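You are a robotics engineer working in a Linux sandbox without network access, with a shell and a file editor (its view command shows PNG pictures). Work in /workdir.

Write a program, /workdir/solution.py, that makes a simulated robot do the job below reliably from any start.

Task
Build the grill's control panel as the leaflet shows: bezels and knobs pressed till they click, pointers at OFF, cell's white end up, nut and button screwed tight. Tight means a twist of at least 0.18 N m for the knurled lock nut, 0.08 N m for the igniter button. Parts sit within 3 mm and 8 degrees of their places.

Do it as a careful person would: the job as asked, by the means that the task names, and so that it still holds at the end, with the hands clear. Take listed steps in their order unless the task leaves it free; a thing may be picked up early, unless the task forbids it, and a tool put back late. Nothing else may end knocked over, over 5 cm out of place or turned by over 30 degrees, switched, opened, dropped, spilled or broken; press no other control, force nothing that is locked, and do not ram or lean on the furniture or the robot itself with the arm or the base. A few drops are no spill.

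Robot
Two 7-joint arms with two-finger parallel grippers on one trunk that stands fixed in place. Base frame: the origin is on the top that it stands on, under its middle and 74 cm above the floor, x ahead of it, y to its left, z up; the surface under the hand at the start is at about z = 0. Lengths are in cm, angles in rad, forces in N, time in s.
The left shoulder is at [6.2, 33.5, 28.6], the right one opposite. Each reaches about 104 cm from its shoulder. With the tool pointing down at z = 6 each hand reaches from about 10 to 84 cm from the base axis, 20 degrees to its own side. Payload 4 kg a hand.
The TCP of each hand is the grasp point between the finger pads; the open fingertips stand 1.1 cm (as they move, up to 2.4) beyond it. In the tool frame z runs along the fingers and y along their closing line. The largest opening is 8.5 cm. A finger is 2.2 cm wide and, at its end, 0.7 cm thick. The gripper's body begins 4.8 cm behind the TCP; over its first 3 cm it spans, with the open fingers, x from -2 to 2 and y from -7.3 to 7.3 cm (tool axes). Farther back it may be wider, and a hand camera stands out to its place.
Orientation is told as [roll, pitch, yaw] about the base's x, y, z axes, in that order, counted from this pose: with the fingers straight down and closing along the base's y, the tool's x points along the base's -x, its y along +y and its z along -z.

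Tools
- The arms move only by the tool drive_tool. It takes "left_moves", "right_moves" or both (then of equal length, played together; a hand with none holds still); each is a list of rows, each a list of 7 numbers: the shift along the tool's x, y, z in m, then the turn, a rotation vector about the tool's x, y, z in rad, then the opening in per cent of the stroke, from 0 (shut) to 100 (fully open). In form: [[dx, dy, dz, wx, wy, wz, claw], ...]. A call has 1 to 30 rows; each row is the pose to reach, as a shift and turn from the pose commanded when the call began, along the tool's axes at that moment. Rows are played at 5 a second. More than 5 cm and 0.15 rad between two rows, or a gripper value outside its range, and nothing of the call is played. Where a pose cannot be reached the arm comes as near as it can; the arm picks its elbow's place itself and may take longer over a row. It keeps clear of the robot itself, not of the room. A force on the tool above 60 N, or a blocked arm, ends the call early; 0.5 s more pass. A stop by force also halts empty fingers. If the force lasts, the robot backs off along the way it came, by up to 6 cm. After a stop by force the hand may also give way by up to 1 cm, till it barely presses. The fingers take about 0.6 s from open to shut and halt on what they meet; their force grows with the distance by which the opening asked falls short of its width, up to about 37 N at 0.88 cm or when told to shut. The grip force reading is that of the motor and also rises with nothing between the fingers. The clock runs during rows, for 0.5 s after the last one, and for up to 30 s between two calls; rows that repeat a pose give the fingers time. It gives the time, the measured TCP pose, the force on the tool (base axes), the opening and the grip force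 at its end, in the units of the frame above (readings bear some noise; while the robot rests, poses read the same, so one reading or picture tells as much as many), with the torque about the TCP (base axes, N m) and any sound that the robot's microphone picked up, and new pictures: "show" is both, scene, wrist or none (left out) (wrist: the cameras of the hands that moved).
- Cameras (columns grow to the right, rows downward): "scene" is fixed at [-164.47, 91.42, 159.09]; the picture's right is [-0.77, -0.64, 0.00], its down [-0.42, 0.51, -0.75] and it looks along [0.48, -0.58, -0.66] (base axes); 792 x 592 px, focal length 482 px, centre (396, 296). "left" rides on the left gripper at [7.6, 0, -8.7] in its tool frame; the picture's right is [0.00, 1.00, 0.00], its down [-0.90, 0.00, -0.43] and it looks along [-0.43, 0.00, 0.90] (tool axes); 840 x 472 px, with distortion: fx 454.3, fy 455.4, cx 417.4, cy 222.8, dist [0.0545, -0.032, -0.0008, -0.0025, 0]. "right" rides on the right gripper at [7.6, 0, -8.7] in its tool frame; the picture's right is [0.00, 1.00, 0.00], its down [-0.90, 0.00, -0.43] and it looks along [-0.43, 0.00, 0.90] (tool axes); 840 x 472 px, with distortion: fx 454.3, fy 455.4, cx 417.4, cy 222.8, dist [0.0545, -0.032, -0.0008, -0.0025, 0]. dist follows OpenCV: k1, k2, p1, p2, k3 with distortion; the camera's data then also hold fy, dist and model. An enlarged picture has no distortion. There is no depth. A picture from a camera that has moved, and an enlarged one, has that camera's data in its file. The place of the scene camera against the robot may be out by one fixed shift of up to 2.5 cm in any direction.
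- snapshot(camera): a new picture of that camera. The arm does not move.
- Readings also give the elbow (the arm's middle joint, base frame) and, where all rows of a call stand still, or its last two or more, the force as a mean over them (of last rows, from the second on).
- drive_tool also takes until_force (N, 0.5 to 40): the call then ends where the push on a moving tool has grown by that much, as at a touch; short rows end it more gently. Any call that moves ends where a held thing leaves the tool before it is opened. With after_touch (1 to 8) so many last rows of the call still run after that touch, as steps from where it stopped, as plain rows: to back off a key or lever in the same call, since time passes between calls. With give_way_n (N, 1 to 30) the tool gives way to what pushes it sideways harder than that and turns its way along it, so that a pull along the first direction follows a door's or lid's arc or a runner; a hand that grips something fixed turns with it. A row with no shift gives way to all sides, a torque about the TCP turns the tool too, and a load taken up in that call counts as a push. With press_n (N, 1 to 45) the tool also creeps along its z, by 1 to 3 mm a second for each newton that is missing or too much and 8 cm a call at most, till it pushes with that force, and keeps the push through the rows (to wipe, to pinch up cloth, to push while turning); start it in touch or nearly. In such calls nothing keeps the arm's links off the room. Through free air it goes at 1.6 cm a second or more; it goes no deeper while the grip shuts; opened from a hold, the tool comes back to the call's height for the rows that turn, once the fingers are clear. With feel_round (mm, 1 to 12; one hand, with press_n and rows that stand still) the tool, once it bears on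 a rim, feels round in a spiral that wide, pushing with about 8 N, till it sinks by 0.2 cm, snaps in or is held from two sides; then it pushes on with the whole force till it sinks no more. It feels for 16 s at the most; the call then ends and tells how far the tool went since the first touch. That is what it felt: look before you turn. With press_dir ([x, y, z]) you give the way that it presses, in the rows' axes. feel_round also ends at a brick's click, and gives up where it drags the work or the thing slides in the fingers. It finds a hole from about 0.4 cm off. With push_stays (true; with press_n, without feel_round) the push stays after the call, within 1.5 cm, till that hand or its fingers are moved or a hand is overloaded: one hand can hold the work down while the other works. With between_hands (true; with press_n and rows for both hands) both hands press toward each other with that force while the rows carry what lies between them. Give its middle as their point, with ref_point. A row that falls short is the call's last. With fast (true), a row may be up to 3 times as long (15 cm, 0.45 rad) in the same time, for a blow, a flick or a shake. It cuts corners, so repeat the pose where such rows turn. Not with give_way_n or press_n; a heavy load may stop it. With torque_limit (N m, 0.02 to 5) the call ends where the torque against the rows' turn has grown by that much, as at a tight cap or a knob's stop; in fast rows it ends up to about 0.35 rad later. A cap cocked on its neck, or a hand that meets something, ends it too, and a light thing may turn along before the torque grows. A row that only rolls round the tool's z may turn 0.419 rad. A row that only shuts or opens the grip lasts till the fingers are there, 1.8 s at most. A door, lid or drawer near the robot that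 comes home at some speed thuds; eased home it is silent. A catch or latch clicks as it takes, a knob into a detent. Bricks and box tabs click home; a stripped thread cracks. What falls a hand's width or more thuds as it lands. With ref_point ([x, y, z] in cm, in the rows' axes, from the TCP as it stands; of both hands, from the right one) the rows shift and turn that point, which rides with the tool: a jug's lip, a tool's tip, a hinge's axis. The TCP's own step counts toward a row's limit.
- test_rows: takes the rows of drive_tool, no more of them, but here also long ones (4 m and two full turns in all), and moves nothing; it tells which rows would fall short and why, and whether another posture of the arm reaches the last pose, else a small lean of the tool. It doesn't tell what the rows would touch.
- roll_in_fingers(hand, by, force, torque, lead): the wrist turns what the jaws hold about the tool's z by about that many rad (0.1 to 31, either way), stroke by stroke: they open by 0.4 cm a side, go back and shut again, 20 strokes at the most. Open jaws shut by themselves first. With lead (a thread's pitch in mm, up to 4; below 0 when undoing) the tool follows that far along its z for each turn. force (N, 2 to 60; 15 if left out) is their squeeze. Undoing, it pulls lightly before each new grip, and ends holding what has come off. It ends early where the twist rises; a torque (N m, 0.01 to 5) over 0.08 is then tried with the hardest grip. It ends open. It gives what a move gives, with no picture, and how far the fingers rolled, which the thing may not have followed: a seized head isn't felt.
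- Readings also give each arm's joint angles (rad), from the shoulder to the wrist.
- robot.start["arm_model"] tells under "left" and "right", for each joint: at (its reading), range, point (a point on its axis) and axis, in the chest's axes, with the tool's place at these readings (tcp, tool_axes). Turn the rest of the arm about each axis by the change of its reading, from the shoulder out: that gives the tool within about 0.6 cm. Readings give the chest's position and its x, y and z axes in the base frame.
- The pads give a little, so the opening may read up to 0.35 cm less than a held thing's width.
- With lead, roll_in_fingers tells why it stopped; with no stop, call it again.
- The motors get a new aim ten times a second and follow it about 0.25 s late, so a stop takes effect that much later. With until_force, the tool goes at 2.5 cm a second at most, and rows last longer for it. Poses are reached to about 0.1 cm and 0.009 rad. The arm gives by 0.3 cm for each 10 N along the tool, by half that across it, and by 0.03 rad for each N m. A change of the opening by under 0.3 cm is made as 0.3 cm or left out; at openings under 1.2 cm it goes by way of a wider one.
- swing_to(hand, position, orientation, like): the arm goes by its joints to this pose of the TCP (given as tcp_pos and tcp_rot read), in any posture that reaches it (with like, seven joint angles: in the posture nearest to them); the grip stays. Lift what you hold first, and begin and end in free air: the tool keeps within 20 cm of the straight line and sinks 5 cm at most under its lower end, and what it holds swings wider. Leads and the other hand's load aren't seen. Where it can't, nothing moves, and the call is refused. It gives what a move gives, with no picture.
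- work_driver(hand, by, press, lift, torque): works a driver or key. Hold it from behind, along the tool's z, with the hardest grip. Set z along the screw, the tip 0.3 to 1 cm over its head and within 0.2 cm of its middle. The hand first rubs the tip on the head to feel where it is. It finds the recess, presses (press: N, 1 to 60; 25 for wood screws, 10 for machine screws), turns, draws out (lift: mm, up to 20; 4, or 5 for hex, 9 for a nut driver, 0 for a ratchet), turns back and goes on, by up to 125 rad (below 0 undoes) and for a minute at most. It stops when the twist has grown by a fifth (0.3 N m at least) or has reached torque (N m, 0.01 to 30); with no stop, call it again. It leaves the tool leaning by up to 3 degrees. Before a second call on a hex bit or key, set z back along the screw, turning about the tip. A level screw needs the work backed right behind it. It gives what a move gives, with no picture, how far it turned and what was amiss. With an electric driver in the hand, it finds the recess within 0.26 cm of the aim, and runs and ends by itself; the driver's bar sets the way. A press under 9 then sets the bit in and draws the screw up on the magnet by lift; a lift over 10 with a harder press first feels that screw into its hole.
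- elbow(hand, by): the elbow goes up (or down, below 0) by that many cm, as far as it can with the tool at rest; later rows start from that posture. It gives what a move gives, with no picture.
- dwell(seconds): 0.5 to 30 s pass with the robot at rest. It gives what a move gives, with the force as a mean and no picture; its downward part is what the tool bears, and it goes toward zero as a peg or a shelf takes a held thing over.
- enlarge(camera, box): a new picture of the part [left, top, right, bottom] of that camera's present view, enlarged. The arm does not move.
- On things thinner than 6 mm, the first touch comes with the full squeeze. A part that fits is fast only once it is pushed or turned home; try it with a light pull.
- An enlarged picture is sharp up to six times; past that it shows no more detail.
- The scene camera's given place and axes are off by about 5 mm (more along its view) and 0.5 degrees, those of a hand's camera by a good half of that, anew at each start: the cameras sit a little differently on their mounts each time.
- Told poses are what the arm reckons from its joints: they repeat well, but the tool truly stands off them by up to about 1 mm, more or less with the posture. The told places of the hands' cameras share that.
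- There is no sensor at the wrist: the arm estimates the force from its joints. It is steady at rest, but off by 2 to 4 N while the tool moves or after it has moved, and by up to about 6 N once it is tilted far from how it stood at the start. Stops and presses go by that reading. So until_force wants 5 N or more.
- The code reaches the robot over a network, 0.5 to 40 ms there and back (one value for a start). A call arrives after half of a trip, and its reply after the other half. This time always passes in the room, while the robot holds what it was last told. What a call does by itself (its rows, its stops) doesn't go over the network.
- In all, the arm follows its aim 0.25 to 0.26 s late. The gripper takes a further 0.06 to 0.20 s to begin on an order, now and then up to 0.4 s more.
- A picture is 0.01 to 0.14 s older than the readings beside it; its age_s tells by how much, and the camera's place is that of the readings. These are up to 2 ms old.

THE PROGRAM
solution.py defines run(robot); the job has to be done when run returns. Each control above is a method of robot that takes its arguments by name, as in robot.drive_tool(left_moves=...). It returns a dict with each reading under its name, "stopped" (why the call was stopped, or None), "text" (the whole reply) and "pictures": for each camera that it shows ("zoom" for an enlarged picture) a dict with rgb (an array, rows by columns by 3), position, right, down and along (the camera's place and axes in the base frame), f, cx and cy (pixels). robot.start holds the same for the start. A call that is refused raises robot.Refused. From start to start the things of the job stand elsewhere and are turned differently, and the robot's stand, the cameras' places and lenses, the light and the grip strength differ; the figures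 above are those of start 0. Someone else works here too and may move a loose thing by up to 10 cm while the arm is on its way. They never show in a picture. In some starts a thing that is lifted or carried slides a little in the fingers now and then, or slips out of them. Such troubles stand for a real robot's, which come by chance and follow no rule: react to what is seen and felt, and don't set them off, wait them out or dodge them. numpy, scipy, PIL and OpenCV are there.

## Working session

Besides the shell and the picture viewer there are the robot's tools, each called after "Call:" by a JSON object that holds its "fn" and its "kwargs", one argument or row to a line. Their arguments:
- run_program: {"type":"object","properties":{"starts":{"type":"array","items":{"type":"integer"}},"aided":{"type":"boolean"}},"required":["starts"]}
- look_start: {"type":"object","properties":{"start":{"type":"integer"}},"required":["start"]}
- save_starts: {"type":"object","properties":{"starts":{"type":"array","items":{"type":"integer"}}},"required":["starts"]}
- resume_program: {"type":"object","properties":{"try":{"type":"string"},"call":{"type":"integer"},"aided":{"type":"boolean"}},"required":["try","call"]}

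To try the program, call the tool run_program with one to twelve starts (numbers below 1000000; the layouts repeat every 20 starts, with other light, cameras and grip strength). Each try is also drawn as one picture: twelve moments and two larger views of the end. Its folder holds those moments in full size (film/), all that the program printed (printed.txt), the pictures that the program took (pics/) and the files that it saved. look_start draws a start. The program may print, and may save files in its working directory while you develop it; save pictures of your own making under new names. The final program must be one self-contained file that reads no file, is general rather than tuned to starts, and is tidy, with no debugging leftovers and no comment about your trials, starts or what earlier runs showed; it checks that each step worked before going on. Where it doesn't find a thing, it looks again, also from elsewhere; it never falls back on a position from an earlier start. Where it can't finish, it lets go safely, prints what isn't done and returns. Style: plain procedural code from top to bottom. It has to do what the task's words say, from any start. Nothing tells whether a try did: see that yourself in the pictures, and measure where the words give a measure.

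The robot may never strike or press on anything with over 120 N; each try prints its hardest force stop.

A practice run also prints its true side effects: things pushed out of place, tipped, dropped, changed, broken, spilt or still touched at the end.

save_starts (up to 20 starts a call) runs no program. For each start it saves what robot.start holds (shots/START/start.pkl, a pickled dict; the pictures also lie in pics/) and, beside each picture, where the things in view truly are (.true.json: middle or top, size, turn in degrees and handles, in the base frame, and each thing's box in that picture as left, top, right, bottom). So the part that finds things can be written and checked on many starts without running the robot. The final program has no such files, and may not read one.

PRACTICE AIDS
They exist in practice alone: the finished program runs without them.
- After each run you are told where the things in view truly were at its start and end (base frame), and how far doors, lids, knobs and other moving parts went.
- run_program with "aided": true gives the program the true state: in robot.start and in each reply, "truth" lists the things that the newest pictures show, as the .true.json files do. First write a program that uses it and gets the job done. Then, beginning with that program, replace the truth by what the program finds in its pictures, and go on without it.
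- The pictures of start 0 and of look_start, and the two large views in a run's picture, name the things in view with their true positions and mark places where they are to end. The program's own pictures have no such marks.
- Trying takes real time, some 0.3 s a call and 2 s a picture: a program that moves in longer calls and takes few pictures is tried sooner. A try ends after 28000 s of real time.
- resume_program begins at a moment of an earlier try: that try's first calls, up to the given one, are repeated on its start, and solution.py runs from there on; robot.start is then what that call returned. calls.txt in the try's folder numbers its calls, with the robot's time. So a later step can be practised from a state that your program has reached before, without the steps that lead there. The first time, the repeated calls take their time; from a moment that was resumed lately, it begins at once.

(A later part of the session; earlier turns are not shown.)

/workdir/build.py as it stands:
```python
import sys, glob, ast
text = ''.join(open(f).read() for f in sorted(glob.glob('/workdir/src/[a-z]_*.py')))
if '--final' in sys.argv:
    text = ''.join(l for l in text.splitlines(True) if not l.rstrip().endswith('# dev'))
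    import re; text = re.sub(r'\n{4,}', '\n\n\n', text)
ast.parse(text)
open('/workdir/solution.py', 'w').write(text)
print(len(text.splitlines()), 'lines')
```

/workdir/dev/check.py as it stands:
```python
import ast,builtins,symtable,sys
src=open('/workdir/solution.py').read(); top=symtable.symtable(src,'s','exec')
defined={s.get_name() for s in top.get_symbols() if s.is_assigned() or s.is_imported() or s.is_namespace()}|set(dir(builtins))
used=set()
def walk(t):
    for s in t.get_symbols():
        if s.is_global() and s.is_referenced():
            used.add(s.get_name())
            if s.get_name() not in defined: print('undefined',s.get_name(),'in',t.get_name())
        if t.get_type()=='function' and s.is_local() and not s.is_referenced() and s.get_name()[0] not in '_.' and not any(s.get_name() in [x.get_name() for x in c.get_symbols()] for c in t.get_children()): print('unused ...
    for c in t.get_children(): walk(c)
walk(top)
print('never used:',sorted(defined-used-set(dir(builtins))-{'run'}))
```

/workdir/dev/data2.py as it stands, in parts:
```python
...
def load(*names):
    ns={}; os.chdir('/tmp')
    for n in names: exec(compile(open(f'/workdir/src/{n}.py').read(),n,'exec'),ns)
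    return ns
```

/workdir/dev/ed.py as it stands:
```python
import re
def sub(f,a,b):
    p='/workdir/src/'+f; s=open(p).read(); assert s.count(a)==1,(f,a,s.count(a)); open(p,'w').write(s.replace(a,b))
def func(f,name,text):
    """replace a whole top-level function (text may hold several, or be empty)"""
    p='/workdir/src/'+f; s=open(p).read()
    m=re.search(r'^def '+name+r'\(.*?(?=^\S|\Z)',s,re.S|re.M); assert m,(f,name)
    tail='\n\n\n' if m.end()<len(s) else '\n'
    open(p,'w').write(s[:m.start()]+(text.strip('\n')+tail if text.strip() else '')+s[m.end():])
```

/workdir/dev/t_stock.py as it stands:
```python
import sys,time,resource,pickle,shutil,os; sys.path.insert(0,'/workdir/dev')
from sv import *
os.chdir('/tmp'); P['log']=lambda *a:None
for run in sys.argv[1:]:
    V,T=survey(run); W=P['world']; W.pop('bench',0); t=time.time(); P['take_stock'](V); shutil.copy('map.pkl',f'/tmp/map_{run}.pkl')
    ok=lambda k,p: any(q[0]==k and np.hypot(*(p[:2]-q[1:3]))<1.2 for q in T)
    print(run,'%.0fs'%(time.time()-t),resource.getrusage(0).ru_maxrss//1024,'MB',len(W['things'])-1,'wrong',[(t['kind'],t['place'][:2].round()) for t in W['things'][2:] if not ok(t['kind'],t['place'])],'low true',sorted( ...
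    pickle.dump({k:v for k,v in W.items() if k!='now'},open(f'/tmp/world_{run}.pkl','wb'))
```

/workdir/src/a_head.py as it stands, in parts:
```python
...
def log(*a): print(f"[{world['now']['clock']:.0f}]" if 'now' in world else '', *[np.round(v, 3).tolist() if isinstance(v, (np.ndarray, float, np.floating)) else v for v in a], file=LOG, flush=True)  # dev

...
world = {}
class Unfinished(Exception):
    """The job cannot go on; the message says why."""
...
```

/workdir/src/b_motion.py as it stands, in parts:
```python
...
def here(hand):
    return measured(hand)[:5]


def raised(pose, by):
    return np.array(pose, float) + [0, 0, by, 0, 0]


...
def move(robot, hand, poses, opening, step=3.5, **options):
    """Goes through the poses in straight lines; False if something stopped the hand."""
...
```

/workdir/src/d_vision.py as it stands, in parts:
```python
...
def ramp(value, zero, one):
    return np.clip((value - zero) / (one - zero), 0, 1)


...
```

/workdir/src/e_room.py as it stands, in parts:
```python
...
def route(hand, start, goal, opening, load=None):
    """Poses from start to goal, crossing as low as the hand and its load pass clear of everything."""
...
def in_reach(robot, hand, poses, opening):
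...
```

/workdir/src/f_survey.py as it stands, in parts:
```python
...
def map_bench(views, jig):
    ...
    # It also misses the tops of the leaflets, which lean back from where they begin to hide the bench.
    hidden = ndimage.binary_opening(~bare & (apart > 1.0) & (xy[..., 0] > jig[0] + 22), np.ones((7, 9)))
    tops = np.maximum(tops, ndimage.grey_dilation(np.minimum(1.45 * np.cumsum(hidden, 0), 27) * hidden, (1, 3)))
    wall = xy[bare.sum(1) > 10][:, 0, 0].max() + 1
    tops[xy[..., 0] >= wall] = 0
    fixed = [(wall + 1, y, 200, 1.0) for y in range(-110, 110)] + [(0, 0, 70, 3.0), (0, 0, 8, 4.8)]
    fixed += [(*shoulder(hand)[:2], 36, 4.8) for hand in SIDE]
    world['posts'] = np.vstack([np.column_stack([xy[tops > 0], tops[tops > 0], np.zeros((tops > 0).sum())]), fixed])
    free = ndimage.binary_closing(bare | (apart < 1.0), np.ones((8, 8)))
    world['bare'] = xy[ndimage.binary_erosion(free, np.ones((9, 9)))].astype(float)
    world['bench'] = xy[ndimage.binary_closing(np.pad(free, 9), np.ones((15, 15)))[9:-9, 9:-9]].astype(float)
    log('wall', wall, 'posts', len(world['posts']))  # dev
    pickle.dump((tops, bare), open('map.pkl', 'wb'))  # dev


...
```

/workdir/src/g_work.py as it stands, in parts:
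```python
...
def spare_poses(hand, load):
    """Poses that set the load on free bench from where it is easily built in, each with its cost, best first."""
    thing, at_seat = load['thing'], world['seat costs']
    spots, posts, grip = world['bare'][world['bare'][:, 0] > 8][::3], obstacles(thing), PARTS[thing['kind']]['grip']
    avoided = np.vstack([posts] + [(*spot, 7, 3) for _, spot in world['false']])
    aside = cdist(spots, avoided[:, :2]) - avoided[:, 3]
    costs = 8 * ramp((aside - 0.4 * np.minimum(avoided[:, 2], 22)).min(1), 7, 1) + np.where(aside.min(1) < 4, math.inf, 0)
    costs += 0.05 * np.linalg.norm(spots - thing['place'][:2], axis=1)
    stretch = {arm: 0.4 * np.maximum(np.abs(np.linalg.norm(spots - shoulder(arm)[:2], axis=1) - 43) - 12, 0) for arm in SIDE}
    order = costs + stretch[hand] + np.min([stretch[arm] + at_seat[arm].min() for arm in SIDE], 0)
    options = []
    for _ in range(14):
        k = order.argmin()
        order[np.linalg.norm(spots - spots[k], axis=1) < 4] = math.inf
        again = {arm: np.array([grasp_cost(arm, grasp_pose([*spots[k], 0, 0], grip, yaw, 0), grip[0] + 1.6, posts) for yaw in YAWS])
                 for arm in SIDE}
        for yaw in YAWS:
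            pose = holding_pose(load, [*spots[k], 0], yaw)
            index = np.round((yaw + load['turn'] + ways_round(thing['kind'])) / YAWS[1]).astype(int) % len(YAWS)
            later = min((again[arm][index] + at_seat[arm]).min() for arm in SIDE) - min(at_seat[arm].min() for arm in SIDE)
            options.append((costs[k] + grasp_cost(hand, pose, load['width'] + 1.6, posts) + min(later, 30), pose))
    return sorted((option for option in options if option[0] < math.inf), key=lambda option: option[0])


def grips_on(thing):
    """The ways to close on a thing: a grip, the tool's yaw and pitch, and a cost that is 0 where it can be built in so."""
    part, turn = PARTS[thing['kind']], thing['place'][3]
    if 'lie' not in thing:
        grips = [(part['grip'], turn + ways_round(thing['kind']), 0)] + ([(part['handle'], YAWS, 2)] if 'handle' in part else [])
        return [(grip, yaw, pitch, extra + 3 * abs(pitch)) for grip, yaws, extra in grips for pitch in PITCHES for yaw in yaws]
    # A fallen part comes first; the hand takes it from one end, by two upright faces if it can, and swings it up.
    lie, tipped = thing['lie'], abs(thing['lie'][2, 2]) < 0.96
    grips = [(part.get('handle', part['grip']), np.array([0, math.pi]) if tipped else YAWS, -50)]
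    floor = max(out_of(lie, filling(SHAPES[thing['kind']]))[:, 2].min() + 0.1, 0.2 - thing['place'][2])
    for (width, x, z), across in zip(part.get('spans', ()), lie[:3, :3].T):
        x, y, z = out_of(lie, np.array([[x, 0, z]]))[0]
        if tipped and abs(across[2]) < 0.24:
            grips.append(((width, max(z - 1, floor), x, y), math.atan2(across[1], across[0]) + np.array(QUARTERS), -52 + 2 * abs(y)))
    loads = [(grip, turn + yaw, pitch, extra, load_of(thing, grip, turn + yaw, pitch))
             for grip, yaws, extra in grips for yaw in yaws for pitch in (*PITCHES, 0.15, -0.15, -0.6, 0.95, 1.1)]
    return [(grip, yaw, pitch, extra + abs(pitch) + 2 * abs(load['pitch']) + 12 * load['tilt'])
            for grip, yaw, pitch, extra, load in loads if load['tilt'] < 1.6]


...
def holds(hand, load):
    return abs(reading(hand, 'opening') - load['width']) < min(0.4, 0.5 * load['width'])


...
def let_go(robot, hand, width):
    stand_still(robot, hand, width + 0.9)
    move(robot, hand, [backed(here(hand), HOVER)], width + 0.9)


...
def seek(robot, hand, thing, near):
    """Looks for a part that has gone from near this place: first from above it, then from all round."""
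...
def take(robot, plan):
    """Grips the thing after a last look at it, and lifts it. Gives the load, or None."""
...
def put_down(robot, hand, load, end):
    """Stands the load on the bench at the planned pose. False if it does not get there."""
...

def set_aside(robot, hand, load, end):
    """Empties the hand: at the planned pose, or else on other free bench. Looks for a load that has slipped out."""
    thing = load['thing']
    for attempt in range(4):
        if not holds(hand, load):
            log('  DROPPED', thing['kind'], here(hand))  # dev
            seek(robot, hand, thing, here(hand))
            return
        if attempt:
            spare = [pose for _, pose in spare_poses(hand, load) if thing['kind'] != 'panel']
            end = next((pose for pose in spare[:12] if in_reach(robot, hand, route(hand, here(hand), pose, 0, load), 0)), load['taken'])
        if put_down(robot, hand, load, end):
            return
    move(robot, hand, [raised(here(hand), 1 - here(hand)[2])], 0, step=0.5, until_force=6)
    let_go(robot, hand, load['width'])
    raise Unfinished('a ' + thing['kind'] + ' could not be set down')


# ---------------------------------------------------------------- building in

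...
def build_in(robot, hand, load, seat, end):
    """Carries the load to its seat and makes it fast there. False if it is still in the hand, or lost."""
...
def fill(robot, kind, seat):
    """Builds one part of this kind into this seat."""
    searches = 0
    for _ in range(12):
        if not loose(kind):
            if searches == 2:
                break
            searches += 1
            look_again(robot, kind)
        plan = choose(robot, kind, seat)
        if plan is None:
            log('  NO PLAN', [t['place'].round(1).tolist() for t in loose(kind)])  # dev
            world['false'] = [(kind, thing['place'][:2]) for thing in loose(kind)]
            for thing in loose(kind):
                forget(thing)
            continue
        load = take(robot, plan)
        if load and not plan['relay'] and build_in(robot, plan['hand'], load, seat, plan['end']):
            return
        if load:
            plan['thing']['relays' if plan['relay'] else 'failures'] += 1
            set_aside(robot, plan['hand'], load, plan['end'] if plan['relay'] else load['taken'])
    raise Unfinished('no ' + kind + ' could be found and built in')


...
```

View /tmp/a.png

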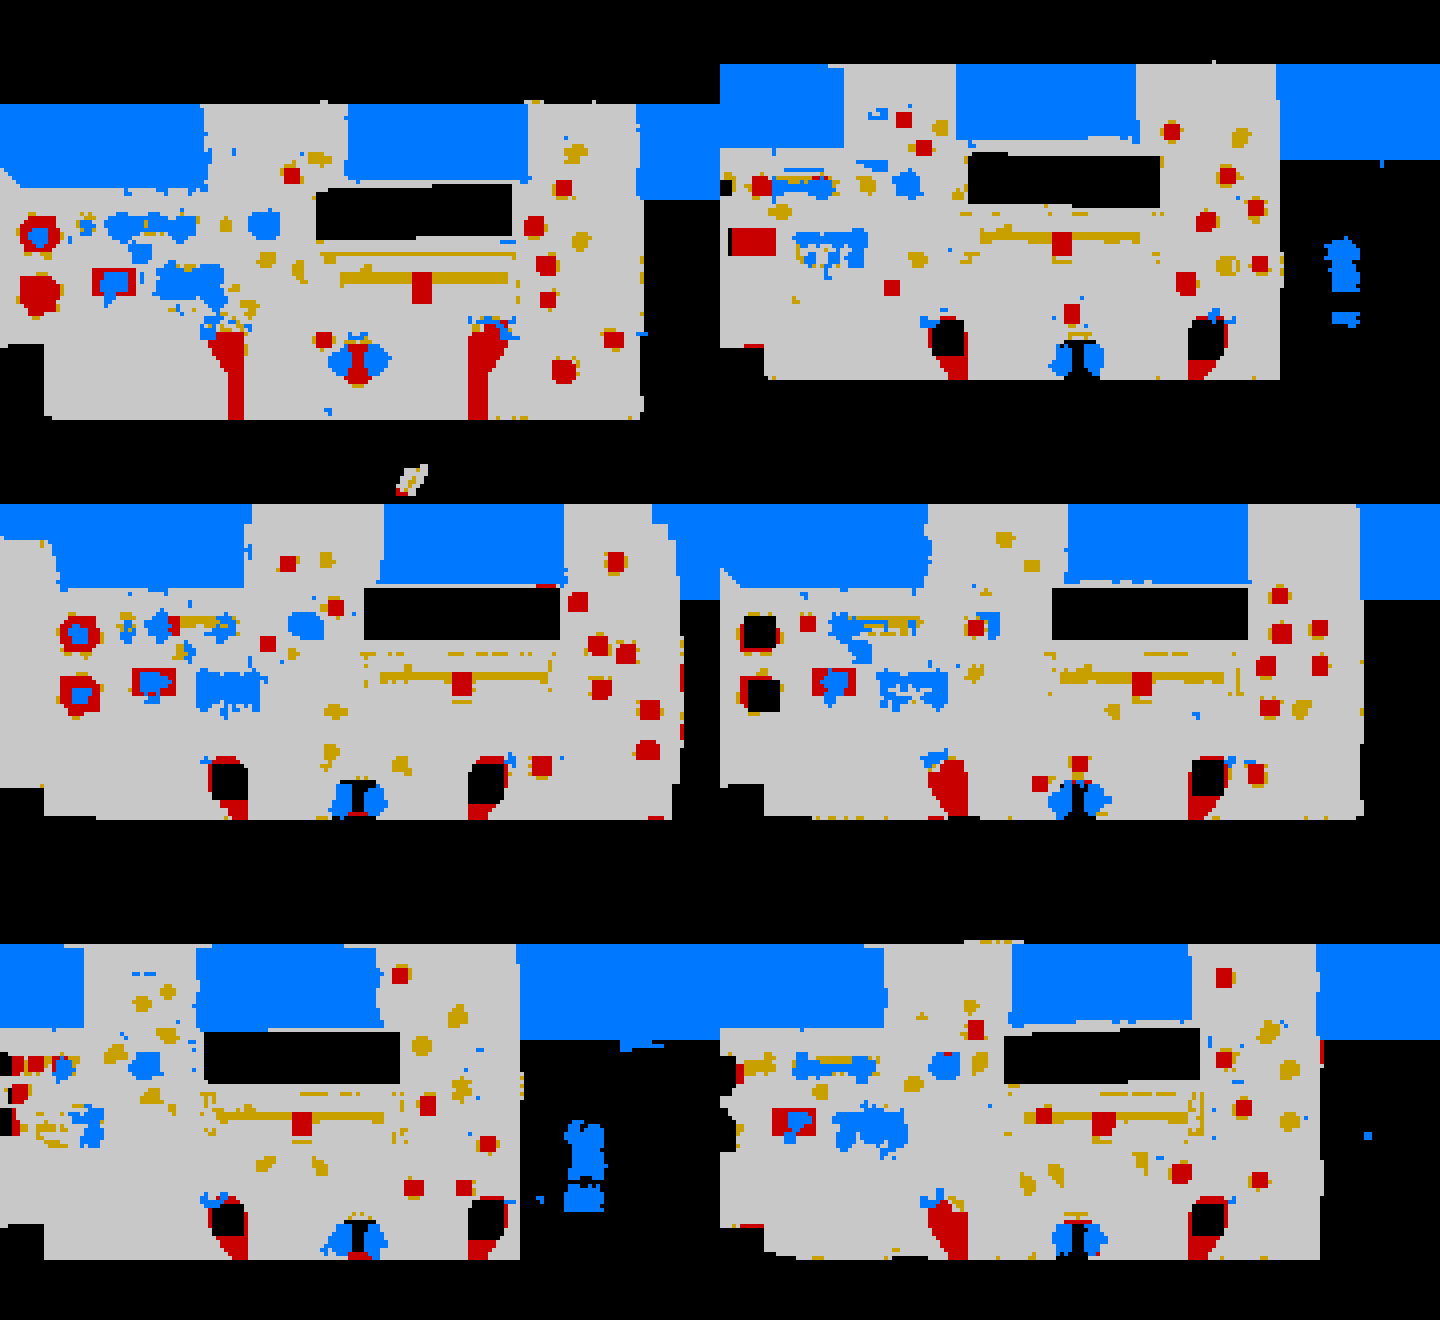

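```bash
cd /workdir && python3 - <<'E'
import sys; sys.path.insert(0,'dev')
from ed import *
sub('f_survey.py',"free = ndimage.binary_closing(bare | (apart < 1.0), np.ones((8, 8)))","free = ndimage.binary_closing(bare | (apart < 2.0), np.ones((2, 2)))")
sub('g_work.py',"-52 + 2 * abs(y)))","-52 + 8 * abs(y)))")
sub('g_work.py',"    costs += 0.05 * np.linalg.norm(spots - thing['place'][:2], axis=1)\n","    costs += 0.05 * np.linalg.norm(spots - thing['place'][:2], axis=1) + 6 * ramp(np.abs(spots[:, 1]), 62, 80)\n")
func('g_work.py','set_aside','''
def set_aside(robot, hand, load, end):
    """Empties the hand: at the planned pose if there is one, or else on free bench. Looks for a load that has slipped out."""
    thing = load['thing']
    for _ in range(4):
        if not holds(hand, load):
            log('  DROPPED', thing['kind'], here(hand))  # dev
            seek(robot, hand, thing, here(hand))
            return
        if end is None:
            spare = [pose for _, pose in spare_poses(hand, load) if thing['kind'] != 'panel']
            end = next((pose for pose in spare[:12] if in_reach(robot, hand, route(hand, here(hand), pose, 0, load), 0)), load['taken'])
        if put_down(robot, hand, load, end):
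            return
        end = None
    move(robot, hand, [raised(here(hand), 1 - here(hand)[2])], 0, step=0.5, until_force=6)
    let_go(robot, hand, load['width'])
    raise Unfinished('a ' + thing['kind'] + ' could not be set down')
''')
sub('g_work.py','''        load = take(robot, plan)
        if load and not plan['relay'] and build_in(robot, plan['hand'], load, seat, plan['end']):
            return
        if load:
            plan['thing']['relays' if plan['relay'] else 'failures'] += 1
            set_aside(robot, plan['hand'], load, plan['end'] if plan['relay'] else load['taken'])
''','''        thing, hand, load = plan['thing'], plan['hand'], take(robot, plan)
        if load and plan['relay']:
            thing['relays'] += 1
            set_aside(robot, hand, load, plan['end'])
        elif load and build_in(robot, hand, load, seat, plan['end']):
            return
        elif load:
            thing['failures'] += 1
            world['false'].append((None, load['taken'][:2]))
            set_aside(robot, hand, load, load['taken'] if thing['failures'] == 1 else None)
''')
E
python3 build.py; (time python3 dev/t_stock.py 028_start14 028_start13 028_start2 028_start9 028_start0 028_start3) 2>&1 | cut -c1-220
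```

```text
1671 lines
028_start14 47s 421 MB 17 wrong [] low true [(0.56, 'module'), (1.48, 'valve')] high false [(0.7, 'nut'), (0.83, 'nut')]
028_start13 48s 428 MB 17 wrong [] low true [(1.45, 'bezel'), (1.47, 'valve')] high false [(0.47, 'nut'), (0.6, 'nut')]
028_start2 46s 428 MB 17 wrong [] low true [(0.63, 'module'), (1.36, 'knob')] high false [(0.7, 'nut'), (0.9, 'nut')]
028_start9 50s 428 MB 17 wrong [] low true [(1.19, 'knob'), (1.27, 'knob')] high false [(0.67, 'nut'), (0.96, 'nut')]
028_start0 50s 428 MB 17 wrong [] low true [(1.49, 'valve'), (1.52, 'valve')] high false [(0.91, 'cell'), (0.95, 'nut')]
028_start3 49s 438 MB 17 wrong [] low true [(1.39, 'knob'), (1.48, 'valve')] high false [(0.91, 'cell'), (0.94, 'nut')]

real	4m53.834s
user	4m55.235s
sys	0m3.192s
```

```bash
cd /workdir && python3 - <<'E'
import sys; sys.path.insert(0,'dev')
from ed import *
sub('g_work.py',"2 * abs(load['pitch']) + 12 * load['tilt'])","2 * abs(load['pitch']) + 8 * load['tilt'] + 7 * ramp(load['tilt'], 0.3, 0.5))")
E
python3 build.py && python3 dev/check.py | grep -v ^unused; python3 dev/t_cover.py 12 028_start14 028_start13 028_start2 028_start9 028_start0 028_start3 | tail -4; cp solution.py bak/solution_029.py
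```

```text
1671 lines
never used: ['json', 'os', 'time']
('valve', 'side') {('two-step', 5.1): 1, ('ok', 0.8): 34, ('two-step', 0.8): 9, ('ok', 5.1): 5, ('tight', 0.8): 1, ('two-step', 6.4): 1, ('tight', 5.1): 1}
('valve', 'back') {('ok', 2.2): 15, ('ok', 0.8): 2, ('two-step', 6.4): 2, ('two-step', 2.2): 1}
('module', 'broad') {('ok', 4.0): 38, ('ok', 2.0): 4, ('two-step', 4.0): 3, ('tight', 2.0): 1}
('module', 'narrow') {('ok', 2.8): 19, ('tight', 2.8): 1, ('tight', 2.0): 1, ('ok', 2.0): 3, ('two-step', 2.8): 2}
```

Call:
{"fn": "run_program", "kwargs": {
  "starts": [73,74,75,76,77,78,79]
}}

```text
start 73: the program ran to its end; ended at 1221 s after 717 calls; force stops 0; side effects: none; picture: runs/029_start73/film.png
truly, at the start (base frame, cm): control panel middle [43.9, 3.5, 1.7], turned -91.0 degrees; gas valve middle [52.2, 39.3, 3.2], turned 4.0 degrees; gas valve middle [17.0, 45.5, 3.2], turned 138.0 degrees; gas valve middle [25.2, 40.4, 3.2], turned -48.0 degrees; gas valve middle [43.7, 53.2, 3.2], turned -34.0 degrees; igniter module middle [10.9, 1.8, 3.7], turned 8.0 degrees; igniter cell middle [40.7, 30.0, 2.5], turned -7.0 degrees; knob bezel middle [18.3, -27.1, 0.7], turned -56.0 degrees; control knob middle [23.2, -45.3, 1.6], turned 41.0 degrees; knob bezel middle [33.7, -31.9, 0.7], turned -106.0 degrees; knob bezel middle [44.9, -37.4, 0.7], turned -22.0 degrees; control knob middle [37.0, -44.4, 1.6], turned 80.0 degrees; knob bezel middle [56.0, -23.4, 0.7], turned 36.0 degrees; control knob middle [54.4, -40.1, 1.6], turned 169.0 degrees; knurled lock nut middle [57.6, 34.0, 0.5], turned 23.0 degrees; igniter button middle [59.1, 43.4, 1.3], turned 28.0 degrees
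truly, at the end (base frame, cm): control panel middle [30.0, 4.0, 6.5], turned -90.0 degrees; gas valve middle [31.2, -14.5, 5.2], turned -90.0 degrees; gas valve middle [31.2, -4.4, 5.2], turned -90.0 degrees; knob bezel middle [30.0, -14.5, 6.6], turned -27.0 degrees; control knob middle [30.0, -4.5, 8.4], turned -89.0 degrees; control knob middle [30.0, -14.5, 8.4], turned -89.0 degrees; knob bezel middle [30.0, -4.5, 6.6], turned 39.0 degrees; control knob middle [30.0, 12.5, 8.4], turned -90.0 degrees; knob bezel middle [30.0, 22.5, 6.6], turned 97.0 degrees; control knob middle [30.0, 22.5, 8.4], turned -89.0 degrees; igniter button middle [27.1, 4.0, 8.9], turned -29.0 degrees; kebab skewer middle [25.1, 61.4, 9.1], turned -90.0 degrees; kebab skewer middle [25.1, 66.1, 9.1], turned -90.0 degrees; kebab skewer middle [25.1, 57.1, 9.1], turned -90.0 degrees; kebab skewer middle [30.1, 61.6, 9.1], turned -90.0 degrees; kebab skewer middle [30.1, 65.9, 9.1], turned -90.0 degrees

start 74: the program ran to its end; ended at 1473 s after 811 calls; force stops 0; side effects: none; picture: runs/029_start74/film.png
truly, at the start (base frame, cm): control panel middle [35.9, -13.9, 1.7], turned -88.0 degrees; gas valve middle [20.9, 14.0, 3.2], turned 116.0 degrees; gas valve middle [4.6, 7.9, 3.2], turned -178.0 degrees; gas valve middle [49.1, 9.0, 3.2], turned 168.0 degrees; igniter module middle [45.7, 16.4, 3.7], turned -156.0 degrees; igniter cell middle [17.7, 30.8, 2.5], turned 66.0 degrees; knob bezel middle [-2.8, -51.7, 0.7], turned -84.0 degrees; control knob middle [5.0, -63.8, 1.6], turned -52.0 degrees; knob bezel middle [32.2, -43.9, 0.7], turned -109.0 degrees; control knob middle [29.3, -55.6, 1.6], turned -6.0 degrees; knob bezel middle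 [41.9, -51.2, 0.7], turned -124.0 degrees; control knob middle [50.9, -54.0, 1.6], turned -32.0 degrees; knurled lock nut middle [33.2, 33.0, 0.5], turned 140.0 degrees; igniter button middle [24.6, 22.7, 1.3], turned 77.0 degrees; leaflet middle [54.6, -19.6, 13.3], turned -90.0 degrees
truly, at the end (base frame, cm): control panel middle [20.0, -16.0, 6.5], turned -90.0 degrees; knob bezel middle [20.0, -24.5, 6.6], turned 51.0 degrees; control knob middle [20.0, -7.6, 8.4], turned -90.0 degrees; knob bezel middle [20.0, -34.5, 6.6], turned 21.0 degrees; control knob middle [20.0, -34.5, 8.4], turned -90.0 degrees; knob bezel middle [20.0, 2.5, 6.6], turned -18.0 degrees; knob bezel middle [20.0, -7.5, 6.6], turned -34.0 degrees; control knob middle [20.0, -24.6, 8.4], turned -89.0 degrees; knurled lock nut middle [17.1, -16.0, 6.8], turned 55.0 degrees; igniter button middle [17.1, -16.0, 8.9], turned 34.0 degrees; kebab skewer middle [15.1, 46.1, 9.1], turned -90.0 degrees; kebab skewer middle [20.1, 45.9, 9.1], turned -90.0 degrees; kebab skewer middle [15.1, 41.4, 9.1], turned -90.0 degrees; kebab skewer middle [20.1, 41.6, 9.1], turned -90.0 degrees; kebab skewer middle [15.1, 37.1, 9.1], turned -90.0 degrees; kebab skewer middle [20.1, 37.1, 9.1], turned -90.0 degrees

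start 75: the program ran to its end; ended at 1912 s after 1026 calls; force stops 0; side effects: none; picture: runs/029_start75/film.png
truly, at the start (base frame, cm): control panel middle [45.5, -9.3, 1.7], turned -91.0 degrees; gas valve middle [14.6, 21.9, 3.2], turned 90.0 degrees; gas valve middle [36.6, 33.7, 3.2], turned -95.0 degrees; gas valve middle [44.8, 21.9, 3.2], turned 172.0 degrees; igniter module middle [17.5, 3.6, 3.7], turned -12.0 degrees; igniter cell middle [49.7, 23.5, 2.5], turned -161.0 degrees; control knob middle [11.2, -49.9, 1.6], turned 83.0 degrees; knob bezel middle [33.0, -41.9, 0.7], turned -79.0 degrees; knob bezel middle [41.3, -44.5, 0.7], turned -99.0 degrees; control knob middle [34.7, -53.2, 1.6], turned -170.0 degrees; knob bezel middle [55.9, -39.3, 0.7], turned 74.0 degrees; control knob middle [55.4, -49.9, 1.6], turned -14.0 degrees; knurled lock nut middle [57.1, 26.9, 0.5], turned -57.0 degrees; igniter button middle [49.4, 28.6, 1.3], turned 32.0 degrees; leaflet middle [64.8, -12.2, 13.3], turned -90.0 degrees; kebab skewer middle [30.1, 42.1, 9.1], turned -90.0 degrees
truly, at the end (base frame, cm): control panel middle [30.0, -11.0, 6.5], turned -90.0 degrees; gas valve middle [31.2, -19.5, 5.2], turned -90.0 degrees; gas valve middle [31.2, -2.4, 5.2], turned -90.0 degrees; gas valve middle [31.2, 7.6, 5.2], turned -90.0 degrees; gas valve middle [31.2, -29.5, 5.2], turned -90.0 degrees; knob bezel middle [30.1, -29.5, 6.6], turned 77.0 degrees; control knob middle [30.0, -29.5, 8.4], turned -90.0 degrees; knob bezel middle [30.0, -19.5, 6.6], turned 26.0 degrees; control knob middle [30.0, -19.5, 8.4], turned -90.0 degrees; knob bezel middle [30.0, 7.5, 6.6], turned -57.0 degrees; control knob middle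 [30.0, 7.5, 8.4], turned -88.0 degrees; knob bezel middle [30.0, -2.5, 6.6], turned 143.0 degrees; control knob middle [30.0, -2.4, 8.4], turned -90.0 degrees; knurled lock nut middle [27.1, -11.0, 6.8], turned -124.0 degrees; igniter button middle [27.1, -11.0, 8.9], turned -23.0 degrees; kebab skewer middle [25.1, 51.1, 9.1], turned -90.0 degrees

start 76: the program ran to its end; ended at 1412 s after 795 calls; force stops 0; side effects: none; picture: runs/029_start76/film.png
truly, at the start (base frame, cm): control panel middle [46.4, -5.8, 1.7], turned -89.0 degrees; gas valve middle [49.6, 23.0, 3.2], turned -4.0 degrees; gas valve middle [28.0, 37.7, 3.2], turned -62.0 degrees; igniter cell middle [41.2, 22.0, 2.5], turned 68.0 degrees; control knob middle [16.0, -38.9, 1.6], turned 118.0 degrees; knob bezel middle [29.9, -37.6, 0.7], turned -104.0 degrees; control knob middle [23.4, -52.1, 1.6], turned 26.0 degrees; knob bezel middle [41.6, -35.9, 0.7], turned -82.0 degrees; control knob middle [39.2, -46.0, 1.6], turned -84.0 degrees; knob bezel middle [54.7, -41.7, 0.7], turned -12.0 degrees; control knob middle [53.3, -52.2, 1.6], turned -113.0 degrees; knurled lock nut middle [58.8, 16.4, 0.5], turned -140.0 degrees; igniter button middle [67.1, 22.7, 1.3], turned -142.0 degrees; leaflet middle [64.4, -8.9, 13.3], turned -88.0 degrees; kebab skewer middle [25.1, 47.1, 9.1], turned -90.0 degrees
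truly, at the end (base frame, cm): control panel middle [29.9, -6.0, 6.5], turned -90.0 degrees; gas valve middle [31.2, 2.5, 5.2], turned -90.0 degrees; gas valve middle [31.2, -24.5, 5.2], turned -90.0 degrees; gas valve middle [31.2, -14.6, 5.2], turned -90.0 degrees; igniter module middle [27.1, -6.0, 4.9], turned -92.0 degrees; knob bezel middle [29.9, -24.5, 6.6], turned -6.0 degrees; control knob middle [30.0, -24.5, 8.4], turned -91.0 degrees; knob bezel middle [29.9, -14.5, 6.6], turned -29.0 degrees; control knob middle [30.0, 2.5, 8.4], turned -89.0 degrees; knob bezel middle [29.9, 2.5, 6.6], turned 23.0 degrees; control knob middle [30.0, 12.5, 8.4], turned -88.0 degrees; knob bezel middle [29.9, 12.5, 6.6], turned 63.0 degrees; control knob middle [30.0, -14.5, 8.4], turned -90.0 degrees; knurled lock nut middle [27.1, -6.0, 6.8], turned 180.0 degrees; igniter button middle [27.1, -6.0, 8.9], turned -167.0 degrees; kebab skewer middle [25.1, 47.1, 9.1], turned -90.0 degrees

start 77: the program ran to its end; ended at 1404 s after 778 calls; force stops 0; side effects: none; picture: runs/029_start77/film.png
truly, at the start (base frame, cm): control panel middle [39.0, 2.8, 1.7], turned -92.0 degrees; gas valve middle [44.2, 53.2, 3.2], turned 117.0 degrees; gas valve middle [24.3, 44.6, 3.2], turned 62.0 degrees; gas valve middle [31.4, 36.4, 3.2], turned -71.0 degrees; igniter module middle [58.6, 33.0, 3.7], turned -33.0 degrees; igniter cell middle [35.4, 47.0, 2.5], turned -169.0 degrees; control knob middle [1.7, -23.2, 1.6], turned -28.0 degrees; control knob middle [15.1, -35.4, 1.6], turned -126.0 degrees; knob bezel middle [37.1, -28.9, 0.7], turned -110.0 degrees; control knob middle [31.9, -38.9, 1.6], turned -56.0 degrees; knob bezel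 middle [53.4, -23.8, 0.7], turned -77.0 degrees; control knob middle [46.0, -30.5, 1.6], turned 4.0 degrees; knurled lock nut middle [50.6, 35.2, 0.5], turned -137.0 degrees; igniter button middle [40.6, 32.9, 1.3], turned -93.0 degrees; leaflet middle [58.1, 4.0, 13.3], turned -91.0 degrees; kebab skewer middle [25.1, 57.1, 9.1], turned -90.0 degrees
truly, at the end (base frame, cm): control panel middle [25.0, 4.0, 6.5], turned -90.0 degrees; igniter module middle [22.1, 4.0, 4.9], turned 88.0 degrees; knob bezel middle [25.0, -14.5, 6.6], turned 128.0 degrees; control knob middle [25.0, -14.6, 8.4], turned -90.0 degrees; knob bezel middle [25.0, -4.5, 6.6], turned -10.0 degrees; control knob middle [25.0, -4.4, 8.4], turned -89.0 degrees; knob bezel middle [25.0, 22.5, 6.6], turned -64.0 degrees; control knob middle [25.0, 12.6, 8.4], turned -90.0 degrees; knob bezel middle [25.0, 12.5, 6.6], turned 15.0 degrees; control knob middle [25.0, 22.5, 8.4], turned -90.0 degrees; igniter button middle [22.1, 4.0, 8.9], turned -152.0 degrees; kebab skewer middle [20.1, 61.4, 9.1], turned -90.0 degrees; kebab skewer middle [20.1, 66.1, 9.1], turned -90.0 degrees; kebab skewer middle [20.1, 57.1, 9.1], turned -90.0 degrees; kebab skewer middle [25.1, 61.6, 9.1], turned -90.0 degrees; kebab skewer middle [25.1, 65.9, 9.1], turned -90.0 degrees

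start 78: the program ran to its end; ended at 2845 s after 1048 calls; force stops 0; side effects: none; picture: runs/029_start78/film.png
truly, at the start (base frame, cm): control panel middle [44.4, -27.7, 1.7], turned -90.0 degrees; gas valve middle [15.9, -5.2, 3.2], turned -8.0 degrees; gas valve middle [46.3, 0.8, 3.2], turned -159.0 degrees; gas valve middle [15.5, 3.6, 3.2], turned -65.0 degrees; gas valve middle [67.8, 9.9, 3.2], turned -98.0 degrees; igniter module middle [27.3, 6.9, 3.7], turned 7.0 degrees; igniter cell middle [20.6, 16.8, 2.5], turned 37.0 degrees; knob bezel middle [13.4, -55.4, 0.7], turned 5.0 degrees; control knob middle [22.2, -67.7, 1.6], turned 121.0 degrees; knob bezel middle [23.1, -57.4, 0.7], turned -69.0 degrees; control knob middle [31.6, -72.4, 1.6], turned 47.0 degrees; knob bezel middle [34.3, -58.3, 0.7], turned -14.0 degrees; control knob middle [45.7, -69.6, 1.6], turned -80.0 degrees; knob bezel middle [62.8, -53.5, 0.7], turned -61.0 degrees; control knob middle [59.2, -72.0, 1.6], turned -36.0 degrees; igniter button middle [45.2, 22.2, 1.3], turned -55.0 degrees
truly, at the end (base frame, cm): control panel middle [30.0, -26.0, 6.5], turned -90.0 degrees; gas valve middle [31.2, -17.5, 5.2], turned -90.0 degrees; gas valve middle [31.2, -7.5, 5.2], turned -90.0 degrees; gas valve middle [31.2, -34.5, 5.2], turned -90.0 degrees; gas valve middle [31.2, -44.5, 5.2], turned -90.0 degrees; igniter module middle [27.0, -26.0, 4.9], turned -90.0 degrees; igniter cell middle [20.6, 16.8, 2.5], turned 37.0 degrees; knob bezel middle [13.4, -55.4, 0.7], turned 5.0 degrees; control knob middle [22.2, -67.7, 1.6], turned 121.0 degrees; knob bezel middle [23.1, -57.4, 0.7], turned -69.0 degrees; control knob middle [31.6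, -72.4, 1.6], turned 47.0 degrees; knob bezel middle [34.3, -58.3, 0.7], turned -14.0 degrees; control knob middle [45.7, -69.6, 1.6], turned -80.0 degrees; knob bezel middle [62.8, -53.5, 0.7], turned -61.0 degrees; control knob middle [59.2, -72.0, 1.6], turned -36.0 degrees; kebab skewer middle [30.1, 35.9, 9.1], turned -90.0 degrees
Stopped: a nut is in its seat but not fast
Not done: nut, cell, button, bezel, bezel, bezel, bezel, knob, knob, knob, knob

start 79: the program ran to its end; ended at 2366 s after 1281 calls; force stops 0; side effects: none; picture: runs/029_start79/film.png
truly, at the start (base frame, cm): control panel middle [45.0, 0.2, 1.7], turned -88.0 degrees; gas valve middle [24.0, 31.6, 3.2], turned 74.0 degrees; gas valve middle [48.9, 30.3, 3.2], turned 61.0 degrees; gas valve middle [37.8, 45.1, 3.2], turned 38.0 degrees; gas valve middle [10.6, -0.2, 3.2], turned -147.0 degrees; igniter module middle [24.4, 39.3, 3.7], turned 42.0 degrees; igniter cell middle [40.7, 32.9, 2.5], turned -25.0 degrees; knob bezel middle [10.8, -22.8, 0.7], turned -42.0 degrees; control knob middle [18.5, -43.6, 1.6], turned -110.0 degrees; knob bezel middle [28.6, -32.5, 0.7], turned -112.0 degrees; control knob middle [28.0, -49.4, 1.6], turned -178.0 degrees; knob bezel middle [47.9, -30.8, 0.7], turned -1.0 degrees; control knob middle [38.7, -41.1, 1.6], turned 50.0 degrees; knob bezel middle [56.9, -33.3, 0.7], turned 112.0 degrees; control knob middle [55.0, -45.5, 1.6], turned 8.0 degrees; knurled lock nut middle [48.6, 39.8, 0.5], turned 8.0 degrees
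truly, at the end (base frame, cm): control panel middle [30.0, -1.0, 6.5], turned -90.0 degrees; gas valve middle [31.2, 7.5, 5.2], turned -90.0 degrees; knob bezel middle [30.0, -19.5, 6.6], turned 0.0 degrees; control knob middle [30.0, -19.4, 8.4], turned -89.0 degrees; knob bezel middle [30.0, -9.5, 6.6], turned -27.0 degrees; control knob middle [30.0, 7.5, 8.4], turned -89.0 degrees; knob bezel middle [30.0, 17.5, 6.6], turned 74.0 degrees; knob bezel middle [30.0, 7.5, 6.6], turned 172.0 degrees; control knob middle [30.0, 17.5, 8.4], turned -89.0 degrees; knurled lock nut middle [27.1, -1.0, 6.8], turned -59.0 degrees; igniter button middle [27.1, -1.0, 8.9], turned -148.0 degrees; kebab skewer middle [25.1, 61.1, 9.1], turned -90.0 degrees; kebab skewer middle [25.1, 56.4, 9.1], turned -90.0 degrees; kebab skewer middle [30.1, 60.9, 9.1], turned -90.0 degrees; kebab skewer middle [30.1, 56.6, 9.1], turned -90.0 degrees; kebab skewer middle [30.1, 52.1, 9.1], turned -90.0 degrees
```

```bash
cd /workdir; for s in 73 74 75 76 77 78 79; do echo "=== $s"; grep -aE "DROPPED|found fallen|NO GRIP|NO PLAN|STOP|SLID|sight \w+ None|END|NOT|pressed|crack" runs/029_start$s/log.txt | grep -av "held thing left" | sed -E 's/ end \[.*//; s/stopped in row.*asked;//' | cut -c1-140; done
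```

```text
=== 73
[212]   pressed {} [-0.003, 0.016, 1.252, -0.001, 0.002] [-1.1, 1.7, 7.2] 
[216]   pressed {'feel_round': 4} [0.157, 0.106, 0.042, 0.004, -0.002] [-0.4, 0.5, -0.2] : it sank and bears again, or is held from two side
[245]   pressed {} [-0.076, 0.045, 1.221, 0.0, 0.007] [-4.3, 1.4, 12.0] 
[252]   pressed {'feel_round': 4} [0.114, 0.205, 0.061, 0.006, -0.002] [0.5, 0.8, 1.2] : it sank and bears again, or is held from two sides;
[305]   pressed {} [-0.008, 0.065, -0.051, -0.002, 0.001] [-3.6, 4.6, 8.1] 
[372]   pressed {} [-0.047, -0.042, -0.068, -0.001, 0.004] [-6.6, 3.6, 9.2] 
[418]   pressed {} [0.105, -0.031, 1.357, 0.001, 0.009] [-2.9, 2.8, 11.7] 
[423]   pressed {'feel_round': 4} [-0.045, 0.139, 0.027, 0.014, -0.005] [-1.2, 1.8, 1.3] : it sank and bears again, or is held from two side
[924]   pressed {} [-0.034, 0.119, 0.103, -0.001, -0.002] [-1.9, 4.8, 9.2] 
[1221] END 0 left
=== 74
[1473] END 0 left
=== 75
[312]   DROPPED valve [44.89, 23.11, 15.59, 2.333, -0.002]
[410] found fallen valve 0.535 [38.441, 22.178, 1.141] []
[460]   DROPPED valve [46.75, 37.96, 9.37, 4.466, 1.154]
[536] found fallen valve 0.489 [46.062, 33.77, 1.134] []
[587]   STOP left  the c [44.37, 29.96, 4.4, 0.85, -0.499] [44.912, 30.596, 2.929, 0.86, -0.5]
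[587]   NO GRIP [-0.542, -0.636, 1.471, -0.01, 0.001] 
[610]   STOP left  the c [43.82, 29.27, 4.29, 4.011, 0.747] [44.707, 30.316, 2.785, 4.014, 0.75]
[610]   NO GRIP [-0.887, -1.046, 1.505, -0.003, -0.003] 
[716] found fallen valve 0.495 [46.044, 33.756, 1.197] []
[770]   STOP right  the [43.97, 29.35, 4.28, 3.993, 0.749] [44.678, 30.294, 2.785, 3.991, 0.75]
[770]   NO GRIP [-0.708, -0.944, 1.495, 0.002, -0.001] 
[1098]   DROPPED cell [35.12, 0.63, 18.89, 0.33, -0.005]
[1188] found fallen cell 0.744 [41.138, 6.788, 0.64] []
[1498]   NO GRIP [-0.029, 0.024, 0.031, -0.008, -0.001] 
[1555]   sight bezel None [0.0, 0.146] False
[1912] END 0 left
=== 76
[451]   pressed {} [0.042, 0.007, 0.057, 0.004, -0.007] [0.6, -1.3, 11.1] 
[487]   SLID
[500]   NO PLAN [[43.4, -5.8, 0.0, 6.3]]
[642]   STOP left  the  [58.8, 16.33, 2.76, 4.712, 0.0] [58.825, 16.36, 2.606, 4.712, 0.0]
[642]   NO GRIP [-0.025, -0.03, 0.154, -0.0, 0.0] 
[1412] END 0 left
=== 77
[290]   DROPPED valve [43.65, 45.82, 13.05, 3.162, -0.002]
[528]   pressed {} [0.03, 0.017, 1.379, 0.005, -0.006] [-3.9, 2.5, 10.1] 
[530]   pressed {'feel_round': 4} [-0.04, 0.087, 0.069, -0.004, 0.031] [-1.5, -0.2, 1.2] : it sank and bears again, or is held from two side
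[564]   DROPPED panel [44.53, 2.63, 12.39, 1.55, 0.003]
[649]   pressed {} [0.022, 0.014, 2.066, -0.007, -0.005] [-1.7, 3.3, 8.5] 
[653]   pressed {'feel_round': 4} [-0.108, 0.064, 0.366, 0.002, 0.012] [-0.8, -0.4, 2.0] : it sank and bears again, or is held from two side
[1404] END 0 left
=== 78
[403]   DROPPED module [27.15, 6.87, 14.09, 3.26, 0.006]
[580] found fallen module 0.758 [32.393, 7.455, 1.972] []
[670]   DROPPED module [44.62, -2.75, 15.94, 2.864, 0.003]
[1911] found fallen module 0.688 [54.23, -0.652, 1.936] []
[1953]   STOP right  the  [52.95, -0.65, 5.16, 3.227, 0.307] [53.329, -0.704, 3.629, 3.221, 0.3]
[1953]   NO GRIP [-0.379, 0.054, 1.531, 0.006, 0.007] 
[2012]   sight module None [0.0, 0.235] False
[2200] found fallen module 0.72 [51.296, 7.201, 1.354] []
[2234]   DROPPED module [52.01, 10.57, 10.11, 4.438, -0.501]
[2409] found fallen module 0.783 [52.085, 8.414, 1.328] []
[2566]   SLID
[2845] END 11 left
=== 79
[216]   SLID
[280]   DROPPED valve [38.54, 44.22, 12.95, 2.243, 0.002]
[410] found fallen valve 0.643 [44.665, 42.411, 2.494] []
[751]   DROPPED module [46.94, 21.76, 16.05, 2.743, -0.002]
[773]   DROPPED module [50.39, 26.54, 14.37, 1.23, 0.002]
[835]   pressed {} [-0.021, -0.036, 1.479, 0.004, -0.01] [-2.7, 2.7, 10.3] 
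[853]   pressed {'feel_round': 4} [-0.021, -0.096, 0.069, -0.006, -0.005] [0.4, 3.1, 5.5] 
[1048]   DROPPED cell [36.53, 22.58, 18.85, 0.967, -0.002]
[1145] found fallen cell 0.646 [34.549, 29.509, 0.529] []
[1233]   sight cell None [0.994, 0.392] False
[1337] found fallen cell 0.717 [45.965, 17.343, 0.578] []
[1431]   DROPPED cell [30.74, -0.03, 18.94, 2.419, 0.004]
[1534] found fallen cell 0.685 [42.009, -2.263, 0.635] []
[1902]   NO GRIP [0.023, 0.005, 0.101, 0.002, 0.0] 
[2015]   sight bezel None [0.0, 0.109] False
[2134]   DROPPED knob [38.93, -1.11, 15.68, 2.793, 0.004]
[2366] END 0 left
```

```bash
cd /workdir && grep -av "fallen?\|   test" runs/029_start78/log.txt | tail -42 | cut -c1-220; ls runs/029_start78/*.pkl | tail -14
```

```text
[2200] found fallen module 0.72 [51.296, 7.201, 1.354] []
[2200] choose module (0, 0) left at [52.003, 9.807, -5.079, 1.306] yaw 4.447 pitch -0.5 w 4.0 cost -41.643 relay end [10.351, 62.22, 3.907, 5.76, 1.083]
[2226]   sight fallen 0.737 [-0.197, -0.022, -0.081] []
[2232]   grip 4.0 36.1 [0.032, 0.045, -0.006, 0.003, -0.001] [2.3, 1.0, 0.4]
[2234]   STOP left stopped in row 5 (left hand): the held thing left the tool; the commanded pose is now the  [52.01, 10.57, 10.11, 4.438, -0.501] [52.311, 11.556, 11.804, 4.444, -0.5]
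[2234]   DROPPED module [52.01, 10.57, 10.11, 4.438, -0.501]
[2237]   truth []
[2409] found fallen module 0.783 [52.085, 8.414, 1.328] []
[2409] choose module (0, 0) left at [53.555, 10.679, -5.114, 0.995] yaw 4.137 pitch -0.5 w 4.0 cost -41.742 relay end [18.492, 59.595, 3.902, 3.403, 1.086]
[2443]   sight fallen 0.726 [-0.058, -0.053, -0.087] []
[2451]   grip 4.0 35.8 [0.029, 0.002, 0.034, -0.004, 0.001] [1.2, 1.1, 0.3]
[2460]    posture left [18.44, 59.52, 12.94, 3.419, 1.082] [-2.932, 1.271, -1.15, 2.519, 0.222, 0.154, 1.588]
[2460]   held [-0.088, -0.012, -0.005] -0.0 0.0 [0.757, 0.767]
[2467]   put down [-0.005, -0.017, -0.102, -0.009, 0.0]
[2482] choose module (0, 0) left at [20.127, 60.034, 0.0, 6.555] yaw 11.268 pitch 0 w 2.8 cost 2.452  end [27.081, -26.005, 6.237, 1.569, 0.0]
[2490]   sight module [20.07, 59.987, 0.0, 0.269] [0.987, 0.803] 
[2498]   grip 2.81 36.1 [-0.02, 0.073, -0.007, -0.001, 0.002] [0.9, 1.9, 0.9]
[2511]   held [-0.031, -0.007, -0.002] 0.0 -0.0 [0.753, 0.759]
[2519]   lowered [-0.005, -0.039, 0.002, 0.002, 0.004] [1.4, 2.5, 4.0]
[2521]   seated module 0.823 [-0.028, -0.061, 0.0, -6.278] 
[2536] choose panel (0, 0) right at [41.544, -27.708, 0.0, 0.005] yaw 1.576 pitch 0 w 0.3 cost 0.474  end [35.464, -25.978, 9.05, 1.57, 0.0]
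[2544]   sight panel [41.631, -27.736, -0.0, 0.006] [1.0, 0.583] 
[2562]   grip 0.29 31.8 [-0.051, 0.047, 0.01, -0.005, 0.002] [-1.8, 0.7, -0.7]
[2566]   held [-0.009, -0.031, 1.027] -0.009 -0.001 [0.545, 0.734]
[2566]   SLID
[2568]   held [-0.059, -0.038, 1.004] 0.032 0.0 [0.592, 0.764]
[2576]   put down [0.067, 0.098, -0.412, -0.001, -0.003]
[2590] choose panel (0, 0) right at [41.631, -27.783, 0.0, 0.002] yaw 4.714 pitch 0 w 0.3 cost 3.198  end [35.464, -25.978, 9.05, 4.711, 0.0]
[2598]   sight panel [41.778, -27.683, -0.0, 0.0] [1.0, 0.591] 
[2616]   grip 0.29 31.4 [-0.038, 0.002, 0.0, 0.002, -0.002] [-2.7, 0.6, 0.2]
[2620]   held [-0.044, 0.046, 0.273] -0.021 0.0 [0.721, 0.925]
[2629]   lowered [-0.029, -0.038, -0.221, -0.001, 0.002] [-0.8, 0.0, -2.7]
[2632]   seated panel 0.859 [0.022, 0.035, -0.0, -0.001] 
[2632] choose nut (0, 0) right at [38.54, 5.443, 0.0, 0.0] yaw 4.451 pitch 0 w 3.35 cost 1.858  end [27.214, -25.969, 8.906, 3.926, 0.0]
[2636]   sight nut [38.555, 5.446, -0.0, 0.0] [1.0, 0.713] 
[2644]   grip 3.31 35.7 [0.005, 0.004, 0.024, 0.003, -0.002] [0.7, 1.7, -0.5]
[2649]   held [0.03, 0.03, -0.0] 0.0 0.0 [0.692, 0.686]
[2657]   lowered [-0.035, -0.025, 0.59, 0.002, -0.0] [-0.1, -0.6, 1.6]
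[2724]   rolled 7.924 None [27.14, -26.03, 9.21, -0.478, 0.009]
[2784]   rolled 7.016 None [27.07, -26.18, 9.08, -1.601, 0.012]
[2833]   rolled 0.576 the grip shut on nothing [27.16, -26.14, 9.82, -0.024, 0.005]
[2845] END 11 left
runs/029_start78/v163_close_module.pkl
runs/029_start78/v164_sight_fallen.pkl
runs/029_start78/v165_held_module.pkl
runs/029_start78/v166_sight_module.pkl
runs/029_start78/v167_held_module.pkl
runs/029_start78/v168_built_module.pkl
runs/029_start78/v169_sight_panel.pkl
runs/029_start78/v170_held_panel.pkl
runs/029_start78/v171_held_panel.pkl
runs/029_start78/v172_sight_panel.pkl
runs/029_start78/v173_held_panel.pkl
runs/029_start78/v174_built_panel.pkl
runs/029_start78/v175_sight_nut.pkl
runs/029_start78/v176_held_nut.pkl
```

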